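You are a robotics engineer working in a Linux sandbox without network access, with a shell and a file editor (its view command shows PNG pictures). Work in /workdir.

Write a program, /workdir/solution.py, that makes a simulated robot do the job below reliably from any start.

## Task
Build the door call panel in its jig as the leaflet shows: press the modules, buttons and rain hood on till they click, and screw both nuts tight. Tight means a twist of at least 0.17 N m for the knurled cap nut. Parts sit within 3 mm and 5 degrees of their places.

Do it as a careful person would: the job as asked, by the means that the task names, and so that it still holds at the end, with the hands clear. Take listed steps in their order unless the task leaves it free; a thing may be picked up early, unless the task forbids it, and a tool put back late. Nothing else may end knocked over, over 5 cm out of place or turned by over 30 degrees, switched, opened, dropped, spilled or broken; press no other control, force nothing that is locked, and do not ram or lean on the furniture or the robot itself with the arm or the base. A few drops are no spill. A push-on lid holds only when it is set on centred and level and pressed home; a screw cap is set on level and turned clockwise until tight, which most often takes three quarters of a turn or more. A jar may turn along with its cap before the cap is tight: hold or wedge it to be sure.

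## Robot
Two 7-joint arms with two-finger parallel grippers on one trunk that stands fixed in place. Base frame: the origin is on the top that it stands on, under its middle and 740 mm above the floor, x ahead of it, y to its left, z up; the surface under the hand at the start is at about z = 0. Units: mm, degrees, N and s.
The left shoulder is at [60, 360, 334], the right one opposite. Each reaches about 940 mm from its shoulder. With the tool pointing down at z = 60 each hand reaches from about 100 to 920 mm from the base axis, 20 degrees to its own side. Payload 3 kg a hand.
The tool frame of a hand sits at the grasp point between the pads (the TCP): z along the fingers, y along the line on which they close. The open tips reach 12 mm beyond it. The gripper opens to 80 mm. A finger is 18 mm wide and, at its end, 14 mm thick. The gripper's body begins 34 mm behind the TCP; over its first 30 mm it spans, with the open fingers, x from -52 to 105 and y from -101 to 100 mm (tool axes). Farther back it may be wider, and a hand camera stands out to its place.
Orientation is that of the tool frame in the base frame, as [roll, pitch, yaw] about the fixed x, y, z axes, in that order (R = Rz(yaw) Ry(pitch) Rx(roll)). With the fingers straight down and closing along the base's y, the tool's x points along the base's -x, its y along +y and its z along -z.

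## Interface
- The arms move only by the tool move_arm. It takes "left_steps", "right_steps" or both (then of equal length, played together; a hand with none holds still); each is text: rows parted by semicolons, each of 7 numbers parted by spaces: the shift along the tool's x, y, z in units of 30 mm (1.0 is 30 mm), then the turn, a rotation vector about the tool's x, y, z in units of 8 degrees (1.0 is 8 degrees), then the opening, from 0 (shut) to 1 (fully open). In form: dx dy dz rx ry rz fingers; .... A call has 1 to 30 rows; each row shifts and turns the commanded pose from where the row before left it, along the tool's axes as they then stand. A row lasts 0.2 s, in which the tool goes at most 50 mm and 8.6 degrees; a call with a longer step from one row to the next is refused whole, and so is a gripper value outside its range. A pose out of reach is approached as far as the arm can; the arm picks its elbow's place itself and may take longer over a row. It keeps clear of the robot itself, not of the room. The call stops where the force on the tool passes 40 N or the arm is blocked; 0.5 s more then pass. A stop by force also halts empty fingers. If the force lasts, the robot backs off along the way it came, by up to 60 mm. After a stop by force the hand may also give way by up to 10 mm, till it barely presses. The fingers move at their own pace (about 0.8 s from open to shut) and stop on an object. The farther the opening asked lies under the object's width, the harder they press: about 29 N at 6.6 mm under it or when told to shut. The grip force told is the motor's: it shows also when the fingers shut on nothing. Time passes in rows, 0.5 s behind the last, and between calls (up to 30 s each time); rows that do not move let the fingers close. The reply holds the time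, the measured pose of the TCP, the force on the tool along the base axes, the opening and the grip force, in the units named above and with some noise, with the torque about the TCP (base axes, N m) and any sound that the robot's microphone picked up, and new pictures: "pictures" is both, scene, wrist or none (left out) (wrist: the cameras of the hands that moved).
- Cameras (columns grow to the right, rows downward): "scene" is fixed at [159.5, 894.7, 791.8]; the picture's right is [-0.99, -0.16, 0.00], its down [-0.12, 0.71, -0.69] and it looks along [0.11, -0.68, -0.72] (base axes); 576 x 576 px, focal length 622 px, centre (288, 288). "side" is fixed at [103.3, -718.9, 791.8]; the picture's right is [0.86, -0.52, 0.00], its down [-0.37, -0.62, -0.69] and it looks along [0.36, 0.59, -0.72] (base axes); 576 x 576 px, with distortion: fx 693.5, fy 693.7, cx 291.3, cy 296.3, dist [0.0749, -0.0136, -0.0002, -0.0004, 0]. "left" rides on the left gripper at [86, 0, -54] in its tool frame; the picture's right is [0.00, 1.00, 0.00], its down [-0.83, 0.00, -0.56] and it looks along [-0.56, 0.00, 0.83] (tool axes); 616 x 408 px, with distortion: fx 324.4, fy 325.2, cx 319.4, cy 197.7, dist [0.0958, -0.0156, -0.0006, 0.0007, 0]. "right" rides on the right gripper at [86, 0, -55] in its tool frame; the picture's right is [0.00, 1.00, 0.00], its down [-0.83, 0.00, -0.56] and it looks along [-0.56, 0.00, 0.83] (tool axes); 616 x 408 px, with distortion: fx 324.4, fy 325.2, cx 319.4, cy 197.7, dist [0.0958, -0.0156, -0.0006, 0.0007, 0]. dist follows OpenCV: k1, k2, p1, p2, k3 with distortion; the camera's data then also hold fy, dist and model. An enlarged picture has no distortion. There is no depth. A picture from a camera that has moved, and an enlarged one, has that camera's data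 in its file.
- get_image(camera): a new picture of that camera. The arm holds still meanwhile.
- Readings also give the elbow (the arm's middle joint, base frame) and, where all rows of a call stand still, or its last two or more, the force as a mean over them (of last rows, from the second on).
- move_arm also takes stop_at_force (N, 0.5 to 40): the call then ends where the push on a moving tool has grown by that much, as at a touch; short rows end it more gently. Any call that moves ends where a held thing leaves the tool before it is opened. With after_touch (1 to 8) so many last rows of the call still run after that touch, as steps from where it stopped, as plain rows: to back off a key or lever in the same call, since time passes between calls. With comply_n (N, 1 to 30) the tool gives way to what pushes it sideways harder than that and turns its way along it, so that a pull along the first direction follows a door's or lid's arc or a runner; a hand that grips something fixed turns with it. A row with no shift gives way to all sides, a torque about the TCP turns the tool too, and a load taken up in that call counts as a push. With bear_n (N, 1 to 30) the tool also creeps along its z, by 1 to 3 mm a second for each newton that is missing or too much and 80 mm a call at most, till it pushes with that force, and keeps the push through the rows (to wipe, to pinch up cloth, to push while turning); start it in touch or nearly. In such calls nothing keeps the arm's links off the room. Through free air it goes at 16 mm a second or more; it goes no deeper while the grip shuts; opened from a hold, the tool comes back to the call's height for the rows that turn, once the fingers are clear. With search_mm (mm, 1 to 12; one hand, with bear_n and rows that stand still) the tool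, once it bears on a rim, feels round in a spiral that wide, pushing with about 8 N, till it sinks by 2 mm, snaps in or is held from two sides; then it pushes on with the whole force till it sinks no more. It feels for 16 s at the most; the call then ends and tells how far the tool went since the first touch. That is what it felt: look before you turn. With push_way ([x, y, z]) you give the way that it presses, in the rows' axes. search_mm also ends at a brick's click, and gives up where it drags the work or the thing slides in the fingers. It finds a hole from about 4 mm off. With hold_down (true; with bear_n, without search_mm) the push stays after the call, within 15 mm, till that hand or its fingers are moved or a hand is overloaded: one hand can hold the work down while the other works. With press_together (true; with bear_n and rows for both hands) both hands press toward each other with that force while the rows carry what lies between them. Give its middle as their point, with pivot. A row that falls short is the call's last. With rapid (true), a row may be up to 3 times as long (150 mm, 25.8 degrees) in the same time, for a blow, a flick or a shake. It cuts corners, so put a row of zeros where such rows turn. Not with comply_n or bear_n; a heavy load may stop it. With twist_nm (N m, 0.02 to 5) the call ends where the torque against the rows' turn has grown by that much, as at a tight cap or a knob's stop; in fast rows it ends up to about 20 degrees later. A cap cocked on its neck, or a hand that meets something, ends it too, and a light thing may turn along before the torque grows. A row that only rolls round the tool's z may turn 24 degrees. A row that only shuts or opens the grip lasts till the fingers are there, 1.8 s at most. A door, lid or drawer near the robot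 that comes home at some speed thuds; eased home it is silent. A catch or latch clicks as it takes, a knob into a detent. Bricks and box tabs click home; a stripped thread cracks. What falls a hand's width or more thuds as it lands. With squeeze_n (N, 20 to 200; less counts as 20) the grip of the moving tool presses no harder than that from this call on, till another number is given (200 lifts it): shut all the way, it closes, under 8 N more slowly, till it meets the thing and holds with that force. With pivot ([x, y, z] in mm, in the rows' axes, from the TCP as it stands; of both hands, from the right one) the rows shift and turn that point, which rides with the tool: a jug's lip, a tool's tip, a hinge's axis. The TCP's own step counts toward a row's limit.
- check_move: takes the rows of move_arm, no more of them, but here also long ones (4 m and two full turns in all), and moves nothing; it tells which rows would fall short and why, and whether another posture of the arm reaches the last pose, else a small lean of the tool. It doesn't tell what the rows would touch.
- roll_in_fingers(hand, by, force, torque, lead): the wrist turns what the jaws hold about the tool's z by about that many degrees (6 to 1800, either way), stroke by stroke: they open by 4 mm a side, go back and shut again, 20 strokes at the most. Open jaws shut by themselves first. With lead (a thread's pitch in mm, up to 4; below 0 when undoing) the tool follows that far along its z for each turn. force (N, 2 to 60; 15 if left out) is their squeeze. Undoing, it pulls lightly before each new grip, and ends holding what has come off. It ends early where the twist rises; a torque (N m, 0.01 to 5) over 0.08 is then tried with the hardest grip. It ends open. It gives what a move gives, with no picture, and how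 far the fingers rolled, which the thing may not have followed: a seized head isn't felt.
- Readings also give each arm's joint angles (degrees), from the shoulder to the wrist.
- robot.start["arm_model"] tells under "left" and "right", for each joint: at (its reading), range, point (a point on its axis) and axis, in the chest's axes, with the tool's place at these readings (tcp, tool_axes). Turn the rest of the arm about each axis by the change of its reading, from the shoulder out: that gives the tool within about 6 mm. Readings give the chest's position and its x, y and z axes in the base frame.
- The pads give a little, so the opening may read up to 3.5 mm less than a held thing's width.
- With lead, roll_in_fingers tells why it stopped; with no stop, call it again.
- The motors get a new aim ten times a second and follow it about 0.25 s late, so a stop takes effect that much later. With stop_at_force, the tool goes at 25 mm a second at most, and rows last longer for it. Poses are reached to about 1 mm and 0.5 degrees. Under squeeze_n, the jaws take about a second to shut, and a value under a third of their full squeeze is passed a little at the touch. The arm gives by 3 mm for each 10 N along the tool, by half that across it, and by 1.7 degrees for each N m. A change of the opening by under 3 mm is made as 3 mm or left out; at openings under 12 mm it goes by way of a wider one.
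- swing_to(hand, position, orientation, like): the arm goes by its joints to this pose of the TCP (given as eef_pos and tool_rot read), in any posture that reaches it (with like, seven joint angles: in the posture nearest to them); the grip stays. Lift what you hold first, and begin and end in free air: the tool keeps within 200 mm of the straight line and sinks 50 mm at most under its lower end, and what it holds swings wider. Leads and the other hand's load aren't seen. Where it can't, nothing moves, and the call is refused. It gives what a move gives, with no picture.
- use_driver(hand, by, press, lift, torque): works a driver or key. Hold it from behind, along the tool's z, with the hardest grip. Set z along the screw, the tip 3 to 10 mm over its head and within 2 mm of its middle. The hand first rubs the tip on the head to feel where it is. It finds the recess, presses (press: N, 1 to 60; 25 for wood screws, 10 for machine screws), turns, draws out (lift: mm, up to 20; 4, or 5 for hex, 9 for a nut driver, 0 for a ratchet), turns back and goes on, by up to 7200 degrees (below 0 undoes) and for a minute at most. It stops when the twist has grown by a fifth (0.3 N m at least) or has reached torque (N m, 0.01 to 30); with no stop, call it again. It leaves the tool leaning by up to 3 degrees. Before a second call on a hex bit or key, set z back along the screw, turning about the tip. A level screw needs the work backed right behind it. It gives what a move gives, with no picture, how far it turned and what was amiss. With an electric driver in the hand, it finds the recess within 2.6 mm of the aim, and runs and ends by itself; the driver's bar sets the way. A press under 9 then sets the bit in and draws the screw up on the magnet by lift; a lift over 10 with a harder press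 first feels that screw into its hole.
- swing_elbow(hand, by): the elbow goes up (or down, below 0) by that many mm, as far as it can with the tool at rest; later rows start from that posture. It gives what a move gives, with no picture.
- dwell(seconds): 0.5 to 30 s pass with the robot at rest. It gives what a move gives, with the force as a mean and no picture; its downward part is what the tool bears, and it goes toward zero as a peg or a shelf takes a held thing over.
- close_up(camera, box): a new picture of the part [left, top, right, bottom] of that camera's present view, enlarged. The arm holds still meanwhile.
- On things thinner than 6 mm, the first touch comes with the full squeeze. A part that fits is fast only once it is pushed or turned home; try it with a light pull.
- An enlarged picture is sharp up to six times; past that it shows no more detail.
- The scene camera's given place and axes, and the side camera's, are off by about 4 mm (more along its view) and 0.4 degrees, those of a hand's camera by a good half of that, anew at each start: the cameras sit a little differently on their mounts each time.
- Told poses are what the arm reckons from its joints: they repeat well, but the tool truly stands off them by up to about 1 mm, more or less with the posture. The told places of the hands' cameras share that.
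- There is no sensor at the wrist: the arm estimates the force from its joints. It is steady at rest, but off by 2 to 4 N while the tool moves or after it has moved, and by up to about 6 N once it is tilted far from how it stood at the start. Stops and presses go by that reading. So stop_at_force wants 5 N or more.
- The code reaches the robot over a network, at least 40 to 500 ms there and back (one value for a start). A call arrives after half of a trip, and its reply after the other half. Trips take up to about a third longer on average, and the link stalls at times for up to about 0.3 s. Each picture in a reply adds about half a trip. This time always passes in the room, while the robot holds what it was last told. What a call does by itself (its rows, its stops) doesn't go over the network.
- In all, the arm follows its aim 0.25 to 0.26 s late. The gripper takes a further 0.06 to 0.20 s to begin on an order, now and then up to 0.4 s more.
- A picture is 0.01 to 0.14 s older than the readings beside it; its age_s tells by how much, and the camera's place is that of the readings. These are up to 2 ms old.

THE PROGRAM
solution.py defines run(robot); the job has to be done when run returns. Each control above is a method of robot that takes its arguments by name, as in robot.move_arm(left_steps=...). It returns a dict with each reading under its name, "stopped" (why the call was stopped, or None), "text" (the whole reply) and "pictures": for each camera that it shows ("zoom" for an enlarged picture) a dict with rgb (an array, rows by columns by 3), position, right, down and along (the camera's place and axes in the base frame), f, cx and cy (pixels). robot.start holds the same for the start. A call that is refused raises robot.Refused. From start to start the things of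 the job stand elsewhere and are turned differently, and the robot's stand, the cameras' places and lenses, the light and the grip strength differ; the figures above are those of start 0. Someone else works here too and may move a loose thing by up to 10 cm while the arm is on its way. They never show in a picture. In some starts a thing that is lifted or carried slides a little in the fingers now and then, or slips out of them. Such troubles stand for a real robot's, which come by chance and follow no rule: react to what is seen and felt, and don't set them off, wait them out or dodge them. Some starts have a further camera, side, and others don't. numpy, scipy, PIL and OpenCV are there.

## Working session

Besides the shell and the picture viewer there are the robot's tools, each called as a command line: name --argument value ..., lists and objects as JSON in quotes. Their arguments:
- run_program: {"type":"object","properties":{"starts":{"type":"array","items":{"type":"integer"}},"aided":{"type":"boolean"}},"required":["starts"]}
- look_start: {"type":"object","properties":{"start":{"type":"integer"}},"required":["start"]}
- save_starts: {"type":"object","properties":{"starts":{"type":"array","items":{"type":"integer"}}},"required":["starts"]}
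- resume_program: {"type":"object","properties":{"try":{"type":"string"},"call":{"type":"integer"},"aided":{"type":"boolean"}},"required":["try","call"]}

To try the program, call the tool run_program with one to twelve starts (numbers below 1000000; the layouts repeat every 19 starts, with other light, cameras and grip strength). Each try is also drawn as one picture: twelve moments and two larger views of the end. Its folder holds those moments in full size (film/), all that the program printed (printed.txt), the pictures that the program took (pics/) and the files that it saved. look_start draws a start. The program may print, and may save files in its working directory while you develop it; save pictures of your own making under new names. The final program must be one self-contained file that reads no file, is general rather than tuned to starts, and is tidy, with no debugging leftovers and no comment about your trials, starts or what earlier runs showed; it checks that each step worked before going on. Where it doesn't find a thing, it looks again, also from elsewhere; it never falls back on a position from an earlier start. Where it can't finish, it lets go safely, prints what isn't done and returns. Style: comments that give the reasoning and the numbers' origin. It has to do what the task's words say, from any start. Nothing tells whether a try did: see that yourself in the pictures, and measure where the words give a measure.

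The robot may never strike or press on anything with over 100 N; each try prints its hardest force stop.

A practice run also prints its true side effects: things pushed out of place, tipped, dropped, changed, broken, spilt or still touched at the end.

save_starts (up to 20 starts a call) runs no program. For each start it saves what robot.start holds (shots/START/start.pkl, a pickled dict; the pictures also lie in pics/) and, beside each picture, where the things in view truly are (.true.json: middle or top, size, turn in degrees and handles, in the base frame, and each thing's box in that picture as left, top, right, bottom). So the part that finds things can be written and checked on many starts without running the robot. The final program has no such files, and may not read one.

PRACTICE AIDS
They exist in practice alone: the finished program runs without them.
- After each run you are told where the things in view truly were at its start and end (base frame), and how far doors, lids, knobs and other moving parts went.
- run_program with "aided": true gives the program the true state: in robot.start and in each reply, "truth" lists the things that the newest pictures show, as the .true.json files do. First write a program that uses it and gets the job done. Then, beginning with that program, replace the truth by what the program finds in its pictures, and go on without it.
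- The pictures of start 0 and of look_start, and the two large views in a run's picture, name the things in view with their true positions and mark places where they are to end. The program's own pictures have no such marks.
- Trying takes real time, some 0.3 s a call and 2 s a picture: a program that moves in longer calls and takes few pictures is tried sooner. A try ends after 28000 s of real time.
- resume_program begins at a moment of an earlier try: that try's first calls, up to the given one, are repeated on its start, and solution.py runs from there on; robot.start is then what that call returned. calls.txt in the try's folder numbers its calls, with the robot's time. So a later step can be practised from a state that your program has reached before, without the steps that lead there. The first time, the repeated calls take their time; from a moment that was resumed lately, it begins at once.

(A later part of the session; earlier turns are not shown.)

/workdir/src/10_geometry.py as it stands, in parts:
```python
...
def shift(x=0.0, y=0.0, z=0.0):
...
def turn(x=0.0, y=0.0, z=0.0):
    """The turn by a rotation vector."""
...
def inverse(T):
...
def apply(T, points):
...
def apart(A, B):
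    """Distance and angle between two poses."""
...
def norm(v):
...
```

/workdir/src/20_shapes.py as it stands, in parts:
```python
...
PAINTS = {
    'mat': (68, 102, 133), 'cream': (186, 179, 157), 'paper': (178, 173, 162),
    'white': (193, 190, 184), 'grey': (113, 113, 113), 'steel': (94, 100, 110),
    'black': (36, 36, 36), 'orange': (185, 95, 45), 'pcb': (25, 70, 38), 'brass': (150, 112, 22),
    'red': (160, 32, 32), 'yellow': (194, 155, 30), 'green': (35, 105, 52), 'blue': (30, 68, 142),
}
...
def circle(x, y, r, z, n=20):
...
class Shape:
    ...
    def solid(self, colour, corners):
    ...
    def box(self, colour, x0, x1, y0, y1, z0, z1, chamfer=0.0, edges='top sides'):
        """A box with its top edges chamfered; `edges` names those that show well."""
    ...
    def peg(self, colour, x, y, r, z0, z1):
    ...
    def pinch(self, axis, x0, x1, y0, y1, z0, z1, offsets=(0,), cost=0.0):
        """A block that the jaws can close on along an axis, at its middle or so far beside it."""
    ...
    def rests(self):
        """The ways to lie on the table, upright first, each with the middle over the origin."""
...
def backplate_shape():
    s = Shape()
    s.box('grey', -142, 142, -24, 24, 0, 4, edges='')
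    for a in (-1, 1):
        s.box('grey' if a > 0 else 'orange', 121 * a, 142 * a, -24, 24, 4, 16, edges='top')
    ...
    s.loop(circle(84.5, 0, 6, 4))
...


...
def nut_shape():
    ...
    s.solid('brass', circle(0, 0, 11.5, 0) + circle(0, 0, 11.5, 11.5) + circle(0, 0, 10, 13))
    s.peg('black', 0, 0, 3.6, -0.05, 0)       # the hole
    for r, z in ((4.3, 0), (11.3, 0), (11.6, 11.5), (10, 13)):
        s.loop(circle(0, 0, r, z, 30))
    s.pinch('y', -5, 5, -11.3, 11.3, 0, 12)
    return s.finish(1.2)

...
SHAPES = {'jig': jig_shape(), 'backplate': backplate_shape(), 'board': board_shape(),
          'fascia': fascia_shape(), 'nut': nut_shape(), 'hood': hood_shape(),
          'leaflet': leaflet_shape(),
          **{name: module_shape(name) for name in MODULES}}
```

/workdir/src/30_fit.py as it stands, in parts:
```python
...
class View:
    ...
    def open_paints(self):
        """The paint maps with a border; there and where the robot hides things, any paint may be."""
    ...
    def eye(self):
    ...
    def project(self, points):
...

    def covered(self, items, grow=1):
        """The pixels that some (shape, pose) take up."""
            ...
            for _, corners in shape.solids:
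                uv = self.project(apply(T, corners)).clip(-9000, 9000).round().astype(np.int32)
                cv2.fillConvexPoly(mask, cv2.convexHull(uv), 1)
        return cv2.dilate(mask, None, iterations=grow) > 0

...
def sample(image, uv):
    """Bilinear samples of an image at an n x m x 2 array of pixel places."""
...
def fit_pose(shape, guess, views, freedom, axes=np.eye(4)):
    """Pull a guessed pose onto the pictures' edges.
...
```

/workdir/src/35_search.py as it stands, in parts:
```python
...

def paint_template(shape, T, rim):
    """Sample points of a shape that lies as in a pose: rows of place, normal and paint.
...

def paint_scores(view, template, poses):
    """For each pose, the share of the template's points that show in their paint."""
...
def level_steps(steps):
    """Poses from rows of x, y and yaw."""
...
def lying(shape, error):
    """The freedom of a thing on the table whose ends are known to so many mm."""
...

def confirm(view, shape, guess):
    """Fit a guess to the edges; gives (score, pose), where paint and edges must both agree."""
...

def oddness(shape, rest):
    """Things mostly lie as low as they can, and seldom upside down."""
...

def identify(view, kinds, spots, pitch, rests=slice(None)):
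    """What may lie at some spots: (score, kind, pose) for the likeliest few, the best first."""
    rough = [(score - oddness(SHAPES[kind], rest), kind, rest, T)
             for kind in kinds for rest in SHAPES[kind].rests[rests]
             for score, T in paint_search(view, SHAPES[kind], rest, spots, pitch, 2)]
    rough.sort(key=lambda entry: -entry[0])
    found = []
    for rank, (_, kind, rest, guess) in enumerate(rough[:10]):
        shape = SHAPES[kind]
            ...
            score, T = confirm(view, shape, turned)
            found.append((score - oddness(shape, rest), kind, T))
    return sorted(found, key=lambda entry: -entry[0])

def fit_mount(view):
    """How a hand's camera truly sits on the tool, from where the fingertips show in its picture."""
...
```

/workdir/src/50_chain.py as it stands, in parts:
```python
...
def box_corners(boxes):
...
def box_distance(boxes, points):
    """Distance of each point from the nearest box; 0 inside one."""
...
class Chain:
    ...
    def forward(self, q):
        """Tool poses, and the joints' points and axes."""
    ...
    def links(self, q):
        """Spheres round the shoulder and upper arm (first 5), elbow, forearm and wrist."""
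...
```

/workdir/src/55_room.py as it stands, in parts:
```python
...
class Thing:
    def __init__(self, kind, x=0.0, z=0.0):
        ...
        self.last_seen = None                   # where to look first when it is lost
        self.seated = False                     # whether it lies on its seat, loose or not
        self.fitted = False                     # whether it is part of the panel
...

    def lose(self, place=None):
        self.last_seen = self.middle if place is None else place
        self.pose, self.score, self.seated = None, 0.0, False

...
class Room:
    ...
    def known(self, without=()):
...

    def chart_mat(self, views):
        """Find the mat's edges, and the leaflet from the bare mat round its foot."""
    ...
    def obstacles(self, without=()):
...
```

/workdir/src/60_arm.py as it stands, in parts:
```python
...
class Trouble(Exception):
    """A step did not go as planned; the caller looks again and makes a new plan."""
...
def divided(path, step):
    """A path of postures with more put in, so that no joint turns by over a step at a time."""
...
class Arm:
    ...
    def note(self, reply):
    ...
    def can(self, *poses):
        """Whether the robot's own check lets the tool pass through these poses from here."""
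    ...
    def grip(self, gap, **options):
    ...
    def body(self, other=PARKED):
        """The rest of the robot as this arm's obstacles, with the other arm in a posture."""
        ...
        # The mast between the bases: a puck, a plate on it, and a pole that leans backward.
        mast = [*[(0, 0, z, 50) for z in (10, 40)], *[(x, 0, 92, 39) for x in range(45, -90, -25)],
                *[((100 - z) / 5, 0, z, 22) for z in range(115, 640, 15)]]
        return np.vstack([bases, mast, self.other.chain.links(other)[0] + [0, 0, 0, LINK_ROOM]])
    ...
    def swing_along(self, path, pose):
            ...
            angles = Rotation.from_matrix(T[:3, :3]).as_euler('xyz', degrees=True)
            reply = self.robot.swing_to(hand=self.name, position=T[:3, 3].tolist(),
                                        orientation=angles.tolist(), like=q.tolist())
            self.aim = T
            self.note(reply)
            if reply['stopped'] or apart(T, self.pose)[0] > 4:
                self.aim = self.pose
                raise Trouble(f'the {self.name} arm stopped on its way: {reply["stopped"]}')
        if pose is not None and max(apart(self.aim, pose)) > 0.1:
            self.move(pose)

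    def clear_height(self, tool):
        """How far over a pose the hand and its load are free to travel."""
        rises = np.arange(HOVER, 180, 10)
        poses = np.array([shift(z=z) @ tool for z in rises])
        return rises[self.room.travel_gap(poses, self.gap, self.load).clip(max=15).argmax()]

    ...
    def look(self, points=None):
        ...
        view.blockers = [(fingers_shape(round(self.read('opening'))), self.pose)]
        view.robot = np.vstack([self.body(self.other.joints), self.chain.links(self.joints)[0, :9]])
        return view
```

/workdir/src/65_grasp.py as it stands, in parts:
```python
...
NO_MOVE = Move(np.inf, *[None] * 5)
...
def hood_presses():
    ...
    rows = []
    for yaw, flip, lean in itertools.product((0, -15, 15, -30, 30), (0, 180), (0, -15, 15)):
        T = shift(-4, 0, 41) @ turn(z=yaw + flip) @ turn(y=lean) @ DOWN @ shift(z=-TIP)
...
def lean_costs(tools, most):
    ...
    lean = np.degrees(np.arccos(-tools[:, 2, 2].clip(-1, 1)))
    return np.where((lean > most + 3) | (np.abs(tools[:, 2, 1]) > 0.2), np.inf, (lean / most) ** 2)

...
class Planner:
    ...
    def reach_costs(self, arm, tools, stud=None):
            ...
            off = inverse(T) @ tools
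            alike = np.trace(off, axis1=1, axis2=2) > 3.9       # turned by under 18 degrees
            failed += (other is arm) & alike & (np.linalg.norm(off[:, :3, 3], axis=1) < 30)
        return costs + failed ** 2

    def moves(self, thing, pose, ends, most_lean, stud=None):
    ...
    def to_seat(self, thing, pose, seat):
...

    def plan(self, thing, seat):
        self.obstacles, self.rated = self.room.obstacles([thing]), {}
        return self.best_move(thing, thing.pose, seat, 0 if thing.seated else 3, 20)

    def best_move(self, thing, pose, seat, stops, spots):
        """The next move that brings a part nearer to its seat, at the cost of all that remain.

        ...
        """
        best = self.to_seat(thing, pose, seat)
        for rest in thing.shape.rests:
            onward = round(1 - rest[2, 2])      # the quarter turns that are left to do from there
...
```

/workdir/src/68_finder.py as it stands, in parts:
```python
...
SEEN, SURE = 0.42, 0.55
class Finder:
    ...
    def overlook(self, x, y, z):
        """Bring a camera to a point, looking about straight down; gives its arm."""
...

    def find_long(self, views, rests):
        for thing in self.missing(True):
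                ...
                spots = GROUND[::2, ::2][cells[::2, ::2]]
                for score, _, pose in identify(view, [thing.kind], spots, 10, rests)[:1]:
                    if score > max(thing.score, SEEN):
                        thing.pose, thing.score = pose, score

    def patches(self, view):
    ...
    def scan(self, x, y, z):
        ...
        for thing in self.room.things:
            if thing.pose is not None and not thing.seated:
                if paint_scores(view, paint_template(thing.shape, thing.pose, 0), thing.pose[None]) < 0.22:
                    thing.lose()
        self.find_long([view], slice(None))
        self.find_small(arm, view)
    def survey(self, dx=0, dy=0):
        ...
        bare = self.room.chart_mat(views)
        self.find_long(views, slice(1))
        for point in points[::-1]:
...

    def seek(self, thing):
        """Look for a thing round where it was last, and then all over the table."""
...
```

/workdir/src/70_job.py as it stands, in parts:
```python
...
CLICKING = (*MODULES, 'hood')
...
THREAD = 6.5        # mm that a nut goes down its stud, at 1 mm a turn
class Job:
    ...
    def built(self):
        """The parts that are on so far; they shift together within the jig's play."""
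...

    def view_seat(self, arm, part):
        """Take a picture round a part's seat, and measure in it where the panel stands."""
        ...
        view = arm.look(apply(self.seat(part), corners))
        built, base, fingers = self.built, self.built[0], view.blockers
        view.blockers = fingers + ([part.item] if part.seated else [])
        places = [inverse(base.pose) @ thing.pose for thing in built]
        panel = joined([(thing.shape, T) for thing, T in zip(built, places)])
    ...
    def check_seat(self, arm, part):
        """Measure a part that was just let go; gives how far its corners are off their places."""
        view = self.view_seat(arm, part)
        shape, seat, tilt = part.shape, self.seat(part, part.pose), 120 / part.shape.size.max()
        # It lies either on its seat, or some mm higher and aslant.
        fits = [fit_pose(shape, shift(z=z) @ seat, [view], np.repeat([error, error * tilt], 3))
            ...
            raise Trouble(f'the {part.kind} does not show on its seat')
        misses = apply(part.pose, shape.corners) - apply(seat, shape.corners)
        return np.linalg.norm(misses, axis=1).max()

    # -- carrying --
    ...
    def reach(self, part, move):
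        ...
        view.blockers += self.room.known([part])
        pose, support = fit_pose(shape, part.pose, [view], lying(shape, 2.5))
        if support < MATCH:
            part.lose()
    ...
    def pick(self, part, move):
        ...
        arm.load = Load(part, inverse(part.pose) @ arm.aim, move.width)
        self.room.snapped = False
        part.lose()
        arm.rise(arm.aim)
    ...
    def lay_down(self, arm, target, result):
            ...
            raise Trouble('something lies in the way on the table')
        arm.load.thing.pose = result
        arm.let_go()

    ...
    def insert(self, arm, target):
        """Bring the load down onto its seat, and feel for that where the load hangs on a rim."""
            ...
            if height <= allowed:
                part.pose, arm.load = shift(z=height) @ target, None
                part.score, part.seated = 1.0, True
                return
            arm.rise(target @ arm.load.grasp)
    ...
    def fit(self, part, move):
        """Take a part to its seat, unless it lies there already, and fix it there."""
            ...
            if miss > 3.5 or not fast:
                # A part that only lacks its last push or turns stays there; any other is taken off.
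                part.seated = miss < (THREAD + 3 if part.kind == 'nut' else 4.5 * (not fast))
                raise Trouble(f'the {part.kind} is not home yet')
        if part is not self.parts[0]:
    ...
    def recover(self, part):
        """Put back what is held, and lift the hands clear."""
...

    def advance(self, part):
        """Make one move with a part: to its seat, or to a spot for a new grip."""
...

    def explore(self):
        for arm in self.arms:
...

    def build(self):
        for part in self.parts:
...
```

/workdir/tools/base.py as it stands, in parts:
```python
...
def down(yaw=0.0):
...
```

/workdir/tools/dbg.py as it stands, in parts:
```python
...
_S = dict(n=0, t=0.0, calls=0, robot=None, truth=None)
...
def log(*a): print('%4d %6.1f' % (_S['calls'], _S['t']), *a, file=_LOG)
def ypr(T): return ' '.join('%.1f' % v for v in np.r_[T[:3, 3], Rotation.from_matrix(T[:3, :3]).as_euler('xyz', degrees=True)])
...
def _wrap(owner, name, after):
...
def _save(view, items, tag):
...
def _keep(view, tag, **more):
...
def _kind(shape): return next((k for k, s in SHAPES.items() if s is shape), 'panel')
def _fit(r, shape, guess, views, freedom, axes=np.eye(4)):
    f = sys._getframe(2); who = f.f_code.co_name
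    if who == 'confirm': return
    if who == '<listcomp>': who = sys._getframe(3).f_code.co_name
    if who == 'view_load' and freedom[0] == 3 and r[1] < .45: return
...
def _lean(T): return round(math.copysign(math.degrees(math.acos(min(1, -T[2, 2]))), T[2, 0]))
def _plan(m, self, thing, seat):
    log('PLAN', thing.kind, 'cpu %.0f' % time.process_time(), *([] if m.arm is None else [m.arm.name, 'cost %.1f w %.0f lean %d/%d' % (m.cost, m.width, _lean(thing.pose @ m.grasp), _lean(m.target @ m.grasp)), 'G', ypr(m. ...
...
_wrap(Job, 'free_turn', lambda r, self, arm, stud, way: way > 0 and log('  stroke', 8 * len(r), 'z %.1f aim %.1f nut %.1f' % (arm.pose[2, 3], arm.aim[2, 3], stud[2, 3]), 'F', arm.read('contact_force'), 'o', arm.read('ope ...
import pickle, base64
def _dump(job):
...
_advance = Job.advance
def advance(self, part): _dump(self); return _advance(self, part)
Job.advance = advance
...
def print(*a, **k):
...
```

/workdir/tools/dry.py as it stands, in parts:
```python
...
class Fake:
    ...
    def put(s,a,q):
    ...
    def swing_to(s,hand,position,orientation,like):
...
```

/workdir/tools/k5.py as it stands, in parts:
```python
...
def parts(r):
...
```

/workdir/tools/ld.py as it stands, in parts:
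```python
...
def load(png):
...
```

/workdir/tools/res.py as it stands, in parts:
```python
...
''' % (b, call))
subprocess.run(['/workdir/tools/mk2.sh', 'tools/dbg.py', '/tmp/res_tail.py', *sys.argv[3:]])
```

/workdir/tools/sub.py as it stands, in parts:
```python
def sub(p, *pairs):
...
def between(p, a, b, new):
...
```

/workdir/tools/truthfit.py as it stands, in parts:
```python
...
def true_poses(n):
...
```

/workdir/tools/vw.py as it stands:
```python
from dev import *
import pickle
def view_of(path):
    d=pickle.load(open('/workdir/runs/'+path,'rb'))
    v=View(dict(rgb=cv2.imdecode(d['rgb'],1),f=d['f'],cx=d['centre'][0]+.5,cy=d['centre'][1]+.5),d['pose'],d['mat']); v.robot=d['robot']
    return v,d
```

View /tmp/m.png

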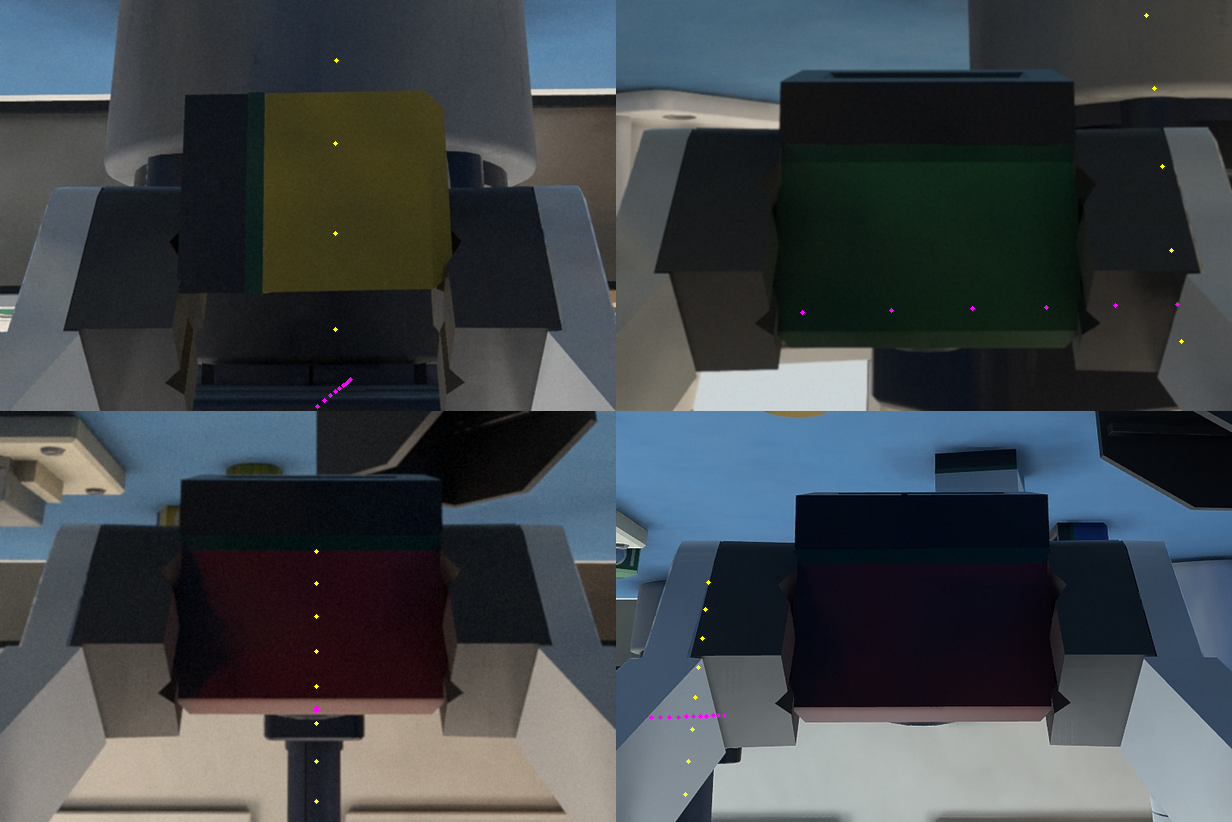

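```bash
cd /workdir/tools; cat > /tmp/e.py <<'E'
from sub import *
sub('src/60_arm.py',
("""*[(x, 0, 92, 39) for x in range(45, -90, -25)],
""","""
                *[(x, y, 98, 19) for x in range(45, -100, -15) for y in (-11, 11)],
"""),
("""            reply = self.robot.swing_to(hand=self.name, position=T[:3, 3].tolist(),
                                        orientation=angles.tolist(), like=q.tolist())
            self.aim = T
            self.note(reply)
            if reply['stopped'] or apart(T, self.pose)[0] > 4:
                self.aim = self.pose
                raise Trouble(f'the {self.name} arm stopped on its way: {reply["stopped"]}')
""","""            try:
                reply = self.robot.swing_to(hand=self.name, position=T[:3, 3].tolist(),
                                            orientation=angles.tolist(), like=q.tolist())
                self.aim = T
                self.note(reply)
            except self.robot.Refused:
                # A swing keeps further off the robot's body than rows along the same way do.
                poses = [*self.chain.forward(divided([self.joints, q], 12))[0][1:-1], T]
                if not self.can(*poses):
                    raise
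                self.move(*poses, step=15, rate=5)
            if self.reply['stopped'] or apart(T, self.pose)[0] > 4:
                self.aim = self.pose
                raise Trouble(f'the {self.name} arm stopped on its way')
"""),
("""        view.robot = np.vstack([self.body(self.other.joints), self.chain.links(self.joints)[0, :9]])
""","""        view.robot = np.vstack([self.body(self.other.joints), self.chain.links(self.joints)[0, :9]])
        view.robot[:, 3] = view.robot[:, 3].clip(min=32)    # so that none of the mast peeps out
"""))
sub('src/60_arm.py',("for z in (10, 40)], \n","for z in (10, 40)],\n"))
sub('src/20_shapes.py',
("""    s.peg('black', 0, 0, 3.6, -0.05, 0)       # the hole
    for r, z in ((4.3, 0), (11.3, 0), (11.6, 11.5), (10, 13)):
""","""    for r, z in ((3.6, 0), (10.2, 0), (11.6, 0), (11.6, 11.5), (10, 13)):
"""),
("""    s.pinch('y', -5, 5, -11.3, 11.3, 0, 12)""","""    s.pinch('y', -5, 5, -11.3, 11.3, 0, 12, (0, -4, 4))"""),
("""    s.box('grey', -142, 142, -24, 24, 0, 4, edges='')
""","""    s.box('grey', -142, 142, -24, 24, 0, 4, edges='foot')
"""))
sub('src/65_grasp.py',
("""    \"\"\"The fingers have to close about level, and should point about straight down.\"\"\"""","""    \"\"\"The fingers should point about straight down.\"\"\""""),
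("np.where((lean > most + 3) | (np.abs(tools[:, 2, 1]) > 0.2), np.inf,","np.where(lean > most + 3, np.inf,"),
("itertools.product((0, -15, 15, -30, 30), (0, 180), (0, -15, 15))","itertools.product((0, -18, 18, -36, 36), (0, 180), range(-30, 31, 15))"),
("""            alike = np.trace(off, axis1=1, axis2=2) > 3.9       # turned by under 18 degrees
            failed += (other is arm) & alike & (np.linalg.norm(off[:, :3, 3], axis=1) < 30)
""","""            alike = np.trace(off, axis1=1, axis2=2) > 3.9       # turned by under 18 degrees
            near = np.linalg.norm(off[:, :3, 3], axis=1) < 30
            failed += (other is arm) * near * np.where(alike, 1, 0.3)
"""),
("""    def plan(self, thing, seat):
        self.obstacles, self.rated = self.room.obstacles([thing]), {}
        return self.best_move(thing, thing.pose, seat, 0 if thing.seated else 3, 20)

    def best_move(self, thing, pose, seat, stops, spots):
""","""    def plan(self, thing, seat, straight=True):
        self.obstacles, self.rated = self.room.obstacles([thing]), {}
        return self.best_move(thing, thing.pose, seat, 0 if thing.seated else 3, 20, straight)

    def best_move(self, thing, pose, seat, stops, spots, straight=True):
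"""),
("""        best = self.to_seat(thing, pose, seat)
        for rest in""","""        best = self.to_seat(thing, pose, seat) if straight else NO_MOVE
        for rest in"""))
# search
between('src/35_search.py','def paint_template','def paint_scores','''def paint_template(shape, T=None, rim=0):
    """Sample points of a shape, as it lies in a pose or any way up: place, normal and paint.

    A rim of mat, so many mm outside the shape, keeps it from matching inside something larger.
    """
    up = np.zeros(3) if T is None else T[2, :3]
    rows = np.c_[shape.skin, shape.normals, shape.paints][shape.normals @ up > -0.5]
    # Small patches of another paint tell the ends apart, so they get more than their share.
    groups = [rows[rows[:, 6] == paint] for paint in np.unique(rows[:, 6])]
    rows = [group[:min(90, int(2.5 * len(group) ** 0.5))] for group in groups]
    if rim:
        level, height = np.delete(np.eye(3), np.abs(up).argmax(), 0), shape.size @ np.abs(up)
        for t in np.linspace(-0.9, 0.9, 12):
            for side in np.array([(1, t), (-1, t), (t, 1), (t, -1)]) @ level:
                place = shape.middle + side * (shape.size / 2 + rim) - up * height / 2
                # With this normal the point faces the eye unless the shape stands before it.
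                normal = (np.trunc(side) * min(height, 25) / rim + up) / 2
                rows.append([np.r_[place, normal, 0]])
    return np.vstack(rows).astype(np.float32)


''')
between('src/35_search.py','def confirm','def oddness','''def aslant(shape, error):
    """The same for a thing that may lie any way."""
    return np.r_[[error] * 3, 120 * error / np.array([shape.size[1], *[shape.size.max()] * 2])]


def right_way_up(view, shape, T):
    """A nut looks alike both ways up, but for the hole that shows as a dark middle."""
    if shape is not SHAPES['nut']:
        return T
    flipped = T @ shift(z=shape.size[2]) @ turn(x=180)
    upright, upset = sorted((T, flipped), key=lambda T: apply(inverse(T), view.eye)[2], reverse=True)
    rings = apply(upright, [circle(0, 0, r, shape.size[2]) for r in (1.5, 7)])
    middle, face = np.median(sample(view.smooth, view.project(rings))[..., 0], axis=1)
    return upset if middle < 0.6 * face else upright


def confirm(view, shape, guess):
    """Fit a guess to the edges; gives (score, pose), where paint and edges must both agree."""
    if abs(guess[2, 2]) > 0.9:
        guess = right_way_up(view, shape, guess)
    T, support = fit_pose(shape, guess, [view], lying(shape, 2.5))
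    paint = paint_scores(view, paint_template(shape, T, 4), T[None])[0]
    return paint * (1 + support) / 2, T


''')
sub('src/35_search.py',
("def fit_mount(view):",'''def scatter(poses, shape, spread, rng):
    """The poses, each nudged at random along and about the shape's axes through its middle."""
    steps = np.tile(np.eye(4), (len(poses), 1, 1))
    by = rng.normal(0, spread, (len(poses), 6))
    steps[:, :3, :3] = Rotation.from_rotvec(by[:, 3:], degrees=True).as_matrix()
    steps[:, :3, 3] = by[:, :3] + shape.middle - steps[:, :3, :3] @ shape.middle
    return poses @ steps


def tumble_search(views, shape, middles, count):
    """The best few poses of a shape that may lie any way, with its middle near one of some points.

    Of many random poses the best ones breed, each apart from the others, in ever smaller steps.
    """
    rng, template = np.random.default_rng(0), paint_template(shape)

    def rate(poses):
        lowest = (poses[:, 2, :3] @ box_corners(shape.bounds).T).min(1) + poses[:, 2, 3]
        scores = np.mean([paint_scores(view, template, poses) for view in views], axis=0)
        return scores + 0.02 * np.minimum(lowest + 2, 0)    # nothing lies below the table

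    poses = level_steps(np.c_[np.zeros((100000, 2)), rng.uniform(0, 360, 100000)])
    poses = poses @ np.array(shape.rests)[rng.integers(len(shape.rests), size=len(poses))]
    poses[:, :3, 3] = middles[rng.integers(len(middles), size=len(poses))] - poses[:, :3, :3] @ shape.middle
    poses = scatter(poses, shape, aslant(shape, 4), rng)
    poses = poses[np.argsort(-rate(poses))[:300]]
    for error in (6, 5, 4, 3, 2, 2, 1, 1):
        tried = scatter(np.tile(poses, (40, 1, 1)), shape, aslant(shape, error), rng)
        tried[:len(poses)] = poses
        scores = rate(tried).reshape(40, -1)
        poses = tried.reshape(40, -1, 4, 4)[scores.argmax(0), np.arange(len(poses))]
    kept = []
    for T in poses[np.argsort(-scores.max(0))]:
        if all(corner_miss(shape, T @ S, U) > 6 for U in kept for S in shape.symmetries):
            kept.append(T)
        if len(kept) == count:
            break
    return kept


def corner_miss(shape, A, B):
    """How far a shape's corners lie apart in two poses, at the most."""
    return np.linalg.norm(apply(A, shape.corners) - apply(B, shape.corners), axis=1).max()


def fit_mount(view):'''),
("def identify(view, kinds, spots, pitch, rests=slice(None)):","def identify(view, kinds, spots, pitch):"),
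("""             for kind in kinds for rest in SHAPES[kind].rests[rests]
""","""             for kind in kinds for rest in SHAPES[kind].rests[:1 if SHAPES[kind].is_long else None]
"""),
("found.append((score - oddness(shape, rest), kind, T))","found.append((score - oddness(shape, T), kind, T))"),
("for _, kind, rest, guess","for _, kind, rest, guess") if False else ("    for rank, (_, kind, rest, guess) in","    for rank, (_, kind, guess) in"),
("rest), kind, rest, T)","rest), kind, T)"))
sub('src/55_room.py',
("""        self.seated = False                     # whether""","""        self.aslant = False                     # whether it may lie other than flat on the table
        self.searches = 0                       # how often it was sought since it was last held
        self.seated = False                     # whether"""),
("self.pose, self.score, self.seated = None, 0.0, False","self.pose, self.score, self.seated, self.aslant = None, 0.0, False, False"),
("    def chart_mat(self",'''    def expected(self, view, without):
        """How well each pixel fits the paint that the mat and the known things would show there."""
        solids = [(paint, apply(T, corners)) for shape, T in self.known([without])
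                  for paint, corners in shape.solids]
        drawn = np.zeros(view.rgb.shape[:2], np.uint8)
        for paint, corners in sorted(solids, key=lambda solid: solid[1][:, 2].max()):
            cv2.fillConvexPoly(drawn, view.outline(corners), list(PAINTS).index(paint))
        near = [cv2.dilate(np.uint8(drawn == i), None) for i in range(len(PAINTS))]
        return (view.paints * np.dstack(near)).max(2)

    def chart_mat(self'''))
sub('src/30_fit.py',
("""    def covered(self, items""","""    def outline(self, corners):
        return cv2.convexHull(self.project(corners).clip(-9000, 9000).round().astype(np.int32))

    def covered(self, items"""),
("""                uv = self.project(apply(T, corners)).clip(-9000, 9000).round().astype(np.int32)
                cv2.fillConvexPoly(mask, cv2.convexHull(uv), 1)
""","""                cv2.fillConvexPoly(mask, self.outline(apply(T, corners)), 1)
"""))
sub('src/68_finder.py',("def find_long(self, views, rests):","def find_long(self, views):"),("spots, 10, rests)","spots, 10)"),
("self.find_long([view], slice(None))","self.find_long([view])"),("self.find_long(views, slice(1))","self.find_long(views)"))
between('src/68_finder.py','    def seek(self',None,'''    def views_round(self, thing, point, height, corners=None):
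        """Pictures from three sides of a point, in which what was to be expected counts less."""
        x, y, _ = point.clip((260, -600, 0), (480, 700, 0))
        views = []
        for dx, dy in ((90, 0), (-40, -100), (-40, 100)):
            with contextlib.suppress(Trouble):
                view = self.overlook(x + dx, y + dy, height).look(corners)
                view.paints = view.paints * (1 - 0.6 * self.room.expected(view, thing)[..., None])
                views.append(view)
        if len(views) < 2:
            raise Trouble('no camera can be brought there')
        return views

    def rummage(self, thing, point):
        """Look round a point for a thing that may lie on others, or lean against them."""
        shape, views = thing.shape, self.views_round(thing, point, 500)
        cells = np.mgrid[-220:221:5, -220:221:5, 5:66:10].reshape(3, -1).T + point * (1, 1, 0)
        cells = cells[((cells[:, :2] > self.room.mat[0]) & (cells[:, :2] < self.room.mat[1])).all(1)]
        # Where its paints show unexpectedly in all pictures, something like it is.
        likeness = np.zeros(len(cells))
        for view in views:
            uv = (view.project(cells) + 1.5).clip(0, np.array(view.rgb.shape[1::-1])).astype(int)
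            maps = view.open_paints[..., np.unique(shape.paints)].max(2)
            likeness += cv2.blur(maps, (7, 7))[uv[:, 1], uv[:, 0]]
        guesses, tried = tumble_search(views, shape, cells[np.argsort(-likeness)[:3000]], 30), []
        for middle in (apply(T, shape.middle) for T in guesses):
            if len(tried) < 3 and all(norm(middle - other) > 40 for other in tried):
                tried.append(middle)
                near = [T for T in guesses if norm(apply(T, shape.middle) - middle) < 20]
                if self.inspect(thing, near[0]) >= SURE:
                    return

    def inspect(self, thing, guess):
        """Settle from close by how a thing lies, if it is about where it is guessed to be."""
        shape, middle = thing.shape, apply(guess, thing.shape.middle)
        corners = apply(guess, box_corners(shape.bounds + (-20, 20)))
        views = self.views_round(thing, middle, 400 if shape.is_long else 330, corners)
        found = []
        for guess in tumble_search(views, shape, middle[None], 12):
            guess = right_way_up(views[0], shape, guess)
            pose, support = fit_pose(shape, guess, views, aslant(shape, 2))
            paints = [paint_scores(view, paint_template(shape), pose[None]) for view in views]
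            found.append((np.mean(paints) ** 0.5 * (0.2 + support), pose))
        score, pose = max(found, key=lambda entry: entry[0])
        if score > max(thing.score, SEEN):
            thing.pose, thing.score, thing.aslant = pose, score, True
        return score

    def seek(self, thing):
        """Look for a thing round where it was last, then all over the table, then on the panel."""
        looks = [functools.partial(self.survey, *offset) for offset in ((-80, 90), (70, -90))]
        if thing.last_seen is not None:
            x, y, _ = thing.last_seen.clip((230, -600, 0), (480, 700, 0))
            near = [functools.partial(self.scan, x + dx, y + dy, 450) for dx, dy in ((0, 0), (60, 90))]
            # Where the quick look has misled before, the thorough one comes first.
            near.insert(0 if thing.searches % 3 == 2 else 2,
                        functools.partial(self.rummage, thing, thing.last_seen))
            looks = [*near, *looks, functools.partial(self.rummage, thing, self.room.things[0].middle)]
        thing.searches += 1
        for look in looks:
            with contextlib.suppress(Trouble):
                look()
            if thing.score >= SURE:
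                break
        return thing.pose is not None
''')
sub('src/68_finder.py',
("""            if thing.pose is not None and not thing.seated:
                if paint_scores(view, paint_template(thing.shape, thing.pose, 0),""","""            if thing.pose is not None and not thing.seated:
                if paint_scores(view, paint_template(thing.shape, thing.pose),"""),
("""                    if score > max(thing.score, SEEN):
                        thing.pose, thing.score = pose, score
""","""                    if score > max(thing.score, SEEN):
                        thing.put(pose, score)
"""),
("""                    thing.pose, thing.score = pose, score
                    break""","""                    thing.put(pose, score)
                    break"""),
("thing.pose, thing.score, thing.aslant = pose, score, True","thing.put(pose, score, aslant=True)"))
sub('src/55_room.py',("    def lose(self","""    def put(self, pose, score=1.0, aslant=False):
        self.pose, self.score, self.aslant = pose, score, aslant

    def lose(self"""),
("self.pose, self.score, self.seated, self.aslant = None, 0.0, False, False","self.pose, self.score, self.seated = None, 0.0, False"))
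sub('src/70_job.py',
("""        built, base, fingers = self.built, self.built[0], view.blockers
        view.blockers = fingers + ([part.item] if part.seated else [])
""","""        built, base, fingers = self.built, self.built[0], view.blockers
        view.blockers = fingers + self.room.known([self.jig, *built])
"""),
("""        view = self.view_seat(arm, part)
        shape, seat, tilt = part.shape, self.seat(part, part.pose), 120 / part.shape.size.max()
""","""        view = self.view_seat(arm, part)
        shape, seat, tilt = part.shape, self.seat(part, part.pose), 120 / part.shape.size.max()
"""),
("""        misses = apply(part.pose, shape.corners) - apply(seat, shape.corners)
        return np.linalg.norm(misses, axis=1).max()
""","""        return self.miss(part)
"""),
("    def view_seat(self","""    def miss(self, part):
        return corner_miss(part.shape, part.pose, self.seat(part, part.pose))

    def lies_on_seat(self, part):
        \"\"\"Whether a part lacks no more than its last push or turns; any other is taken off.\"\"\"
        limit = THREAD + 3 if part.kind == 'nut' else 4.5 if part.kind in CLICKING else 0
        return part.pose is not None and self.miss(part) < limit

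    def view_seat(self"""),
("""        pose, support = fit_pose(shape, part.pose, [view], lying(shape, 2.5))
""","""        freedom = aslant(shape, 1.5) if part.aslant else lying(shape, 2.5)
        pose, support = fit_pose(shape, part.pose, [view], freedom, part.pose if part.aslant else np.eye(4))
"""),
("""        self.room.snapped = False
""","""        self.room.snapped, part.searches = False, 0
"""),
("        arm.load.thing.pose = result\n","        arm.load.thing.put(result)\n"),
("""                part.pose, arm.load = shift(z=height) @ target, None
                part.score, part.seated = 1.0, True
""","""                part.put(shift(z=height) @ target)
                part.seated, arm.load = True, None
"""),
("""                # A part that only lacks its last push or turns stays there; any other is taken off.
                part.seated = miss < (THREAD + 3 if part.kind == 'nut' else 4.5 * (not fast))
""","""                part.seated, part.aslant = self.lies_on_seat(part), True
"""))
between('src/70_job.py','    def advance(self','    def explore','''    def advance(self, part, straight):
        """Make one move with a part: to its seat, or to a spot for a new grip."""
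        move = self.planner.plan(part, self.seat(part), straight)
        if move.arm is None:
            part.lose()
            raise Trouble(f'no way is found to move the {part.kind}')
        if move.result is None:
            self.fit(part, move)
        else:
            self.pick(part, move)
            self.lay_down(move.arm, move.target, move.result)

    def attempt(self, part, straight=True):
        if part.pose is None:
            if not self.finder.seek(part):
                raise Trouble(f'the {part.kind} is not found')
            part.seated = self.lies_on_seat(part)
        try:
            self.advance(part, straight)
        except self.troubles as trouble:
            print(f'Trying again: {trouble}.')
            self.recover(part)

''')
between('src/70_job.py','    def build(self','\n\ndef run','''    def is_cramped(self, part):
        """Whether a loose part lies so close to the jig that the panel will be in the hand's way."""
        if part.pose is None:
            return False
        return box_distance(self.jig.shape.bounds, apply(inverse(self.jig.pose), part.middle)) < 28

    def build(self):
        for step, part in enumerate(self.parts):
            if part.kind == 'camera':       # from here on the panel grows tall
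                for other in self.parts[step + 1:]:
                    if not other.shape.is_long and self.is_cramped(other):
                        self.attempt(other, straight=False)
            for _ in range(18):
                if not part.fitted:
                    self.attempt(part)
            if not part.fitted:
                raise Trouble(f'the {part.kind} could not be fitted')
''')
sub('src/68_finder.py',("views, aslant(shape, 2))","views, aslant(shape, 2), guess)"))
sub('tools/dbg.py',("def _plan(m, self, thing, seat):","def _plan(m, self, thing, seat, *a):"),
("def advance(self, part): _dump(self); return _advance(self, part)","def advance(self, part, *a): _dump(self); return _advance(self, part, *a)"),
("    if who == 'confirm': return\n","    if who in ('confirm', 'inspect'): return\n"),
("import pickle, base64","""def _inspect(r, self, thing, guess):
    log('  inspect', thing.kind, '%.2f' % r, 'guess', ypr(guess), *([] if thing.pose is None else ['now', ypr(thing.pose)]), *[[t['centre'], t['yaw'], t.get('tilt')] for t in _S['truth'] or [] if thing.kind in t['name'] and norm(np.array(t['centre']) - apply(guess, thing.shape.middle)) < 60])
    for i, v in enumerate(_S['round'][:2]): _save(v, [(thing.shape, guess if thing.pose is None else thing.pose)], 'inspect%d' % i)
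def _round(r, self, thing, point, height, corners=None):
    _S['round'] = r
    for i, v in enumerate(r): _keep(v, 'round%d' % i, kind=thing.kind, point=point, known=[(_kind(s), T) for s, T in self.room.known([thing])], tool=v.blockers[0][1], area=self.room.mat)
_wrap(Finder, 'inspect', _inspect); _wrap(Finder, 'views_round', _round)
import pickle, base64"""))
E
python3 - < /tmp/e.py; cat > /tmp/t.py <<'E'
import sys,re; sys.argv=['x']; sys.path.insert(0,'/workdir/tools')
from dry import *
from vw import view_of
for n in range(19):
    P=true_poses(n); J=P[0][1]
    print(n,[(k,round(d)) for k,T in P if not SHAPES[k].is_long and (d:=box_distance(SHAPES['jig'].bounds,apply(inverse(J),apply(T,SHAPES[k].middle))))<50],end='; ')
print()
for p in ('038_start3010/v0765_id.pkl','038_start3010/v0786_id.pkl','038_start3010/v0690_id.pkl'):
    v,d=view_of(p); print([('%.2f'%s,T[2,2].round()) for s,k,T in identify(v,['nut'],d['spots'],5)[:2]])
E
OMP_NUM_THREADS=1 python3 /tmp/t.py | sed 's/np.float..//g'
```

```text
0 [('green', 48), ('blue', 25)]; 1 [('nut', 17)]; 2 [('red', 49), ('nut', 49)]; 3 [('green', 44)]; 4 []; 5 []; 6 [('yellow', 38), ('reader', 49)]; 7 [('yellow', 30), ('green', 37)]; 8 [('nut', 14)]; 9 [('red', 50), ('green', 27)]; 10 [('blue', 18)]; 11 [('nut', 19)]; 12 [('speaker', 28)]; 13 []; 14 []; 15 [('hood', 44)]; 16 []; 17 [('camera', 33), ('yellow', 37), ('nut', 20)]; 18 [('green', 40)]; 
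[('0.56', (-1.0)), ('0.55', (-1.0))]
[('0.64', (1.0)), ('0.64', (-1.0))]
[('0.57', (1.0)), ('0.57', (1.0))]
```

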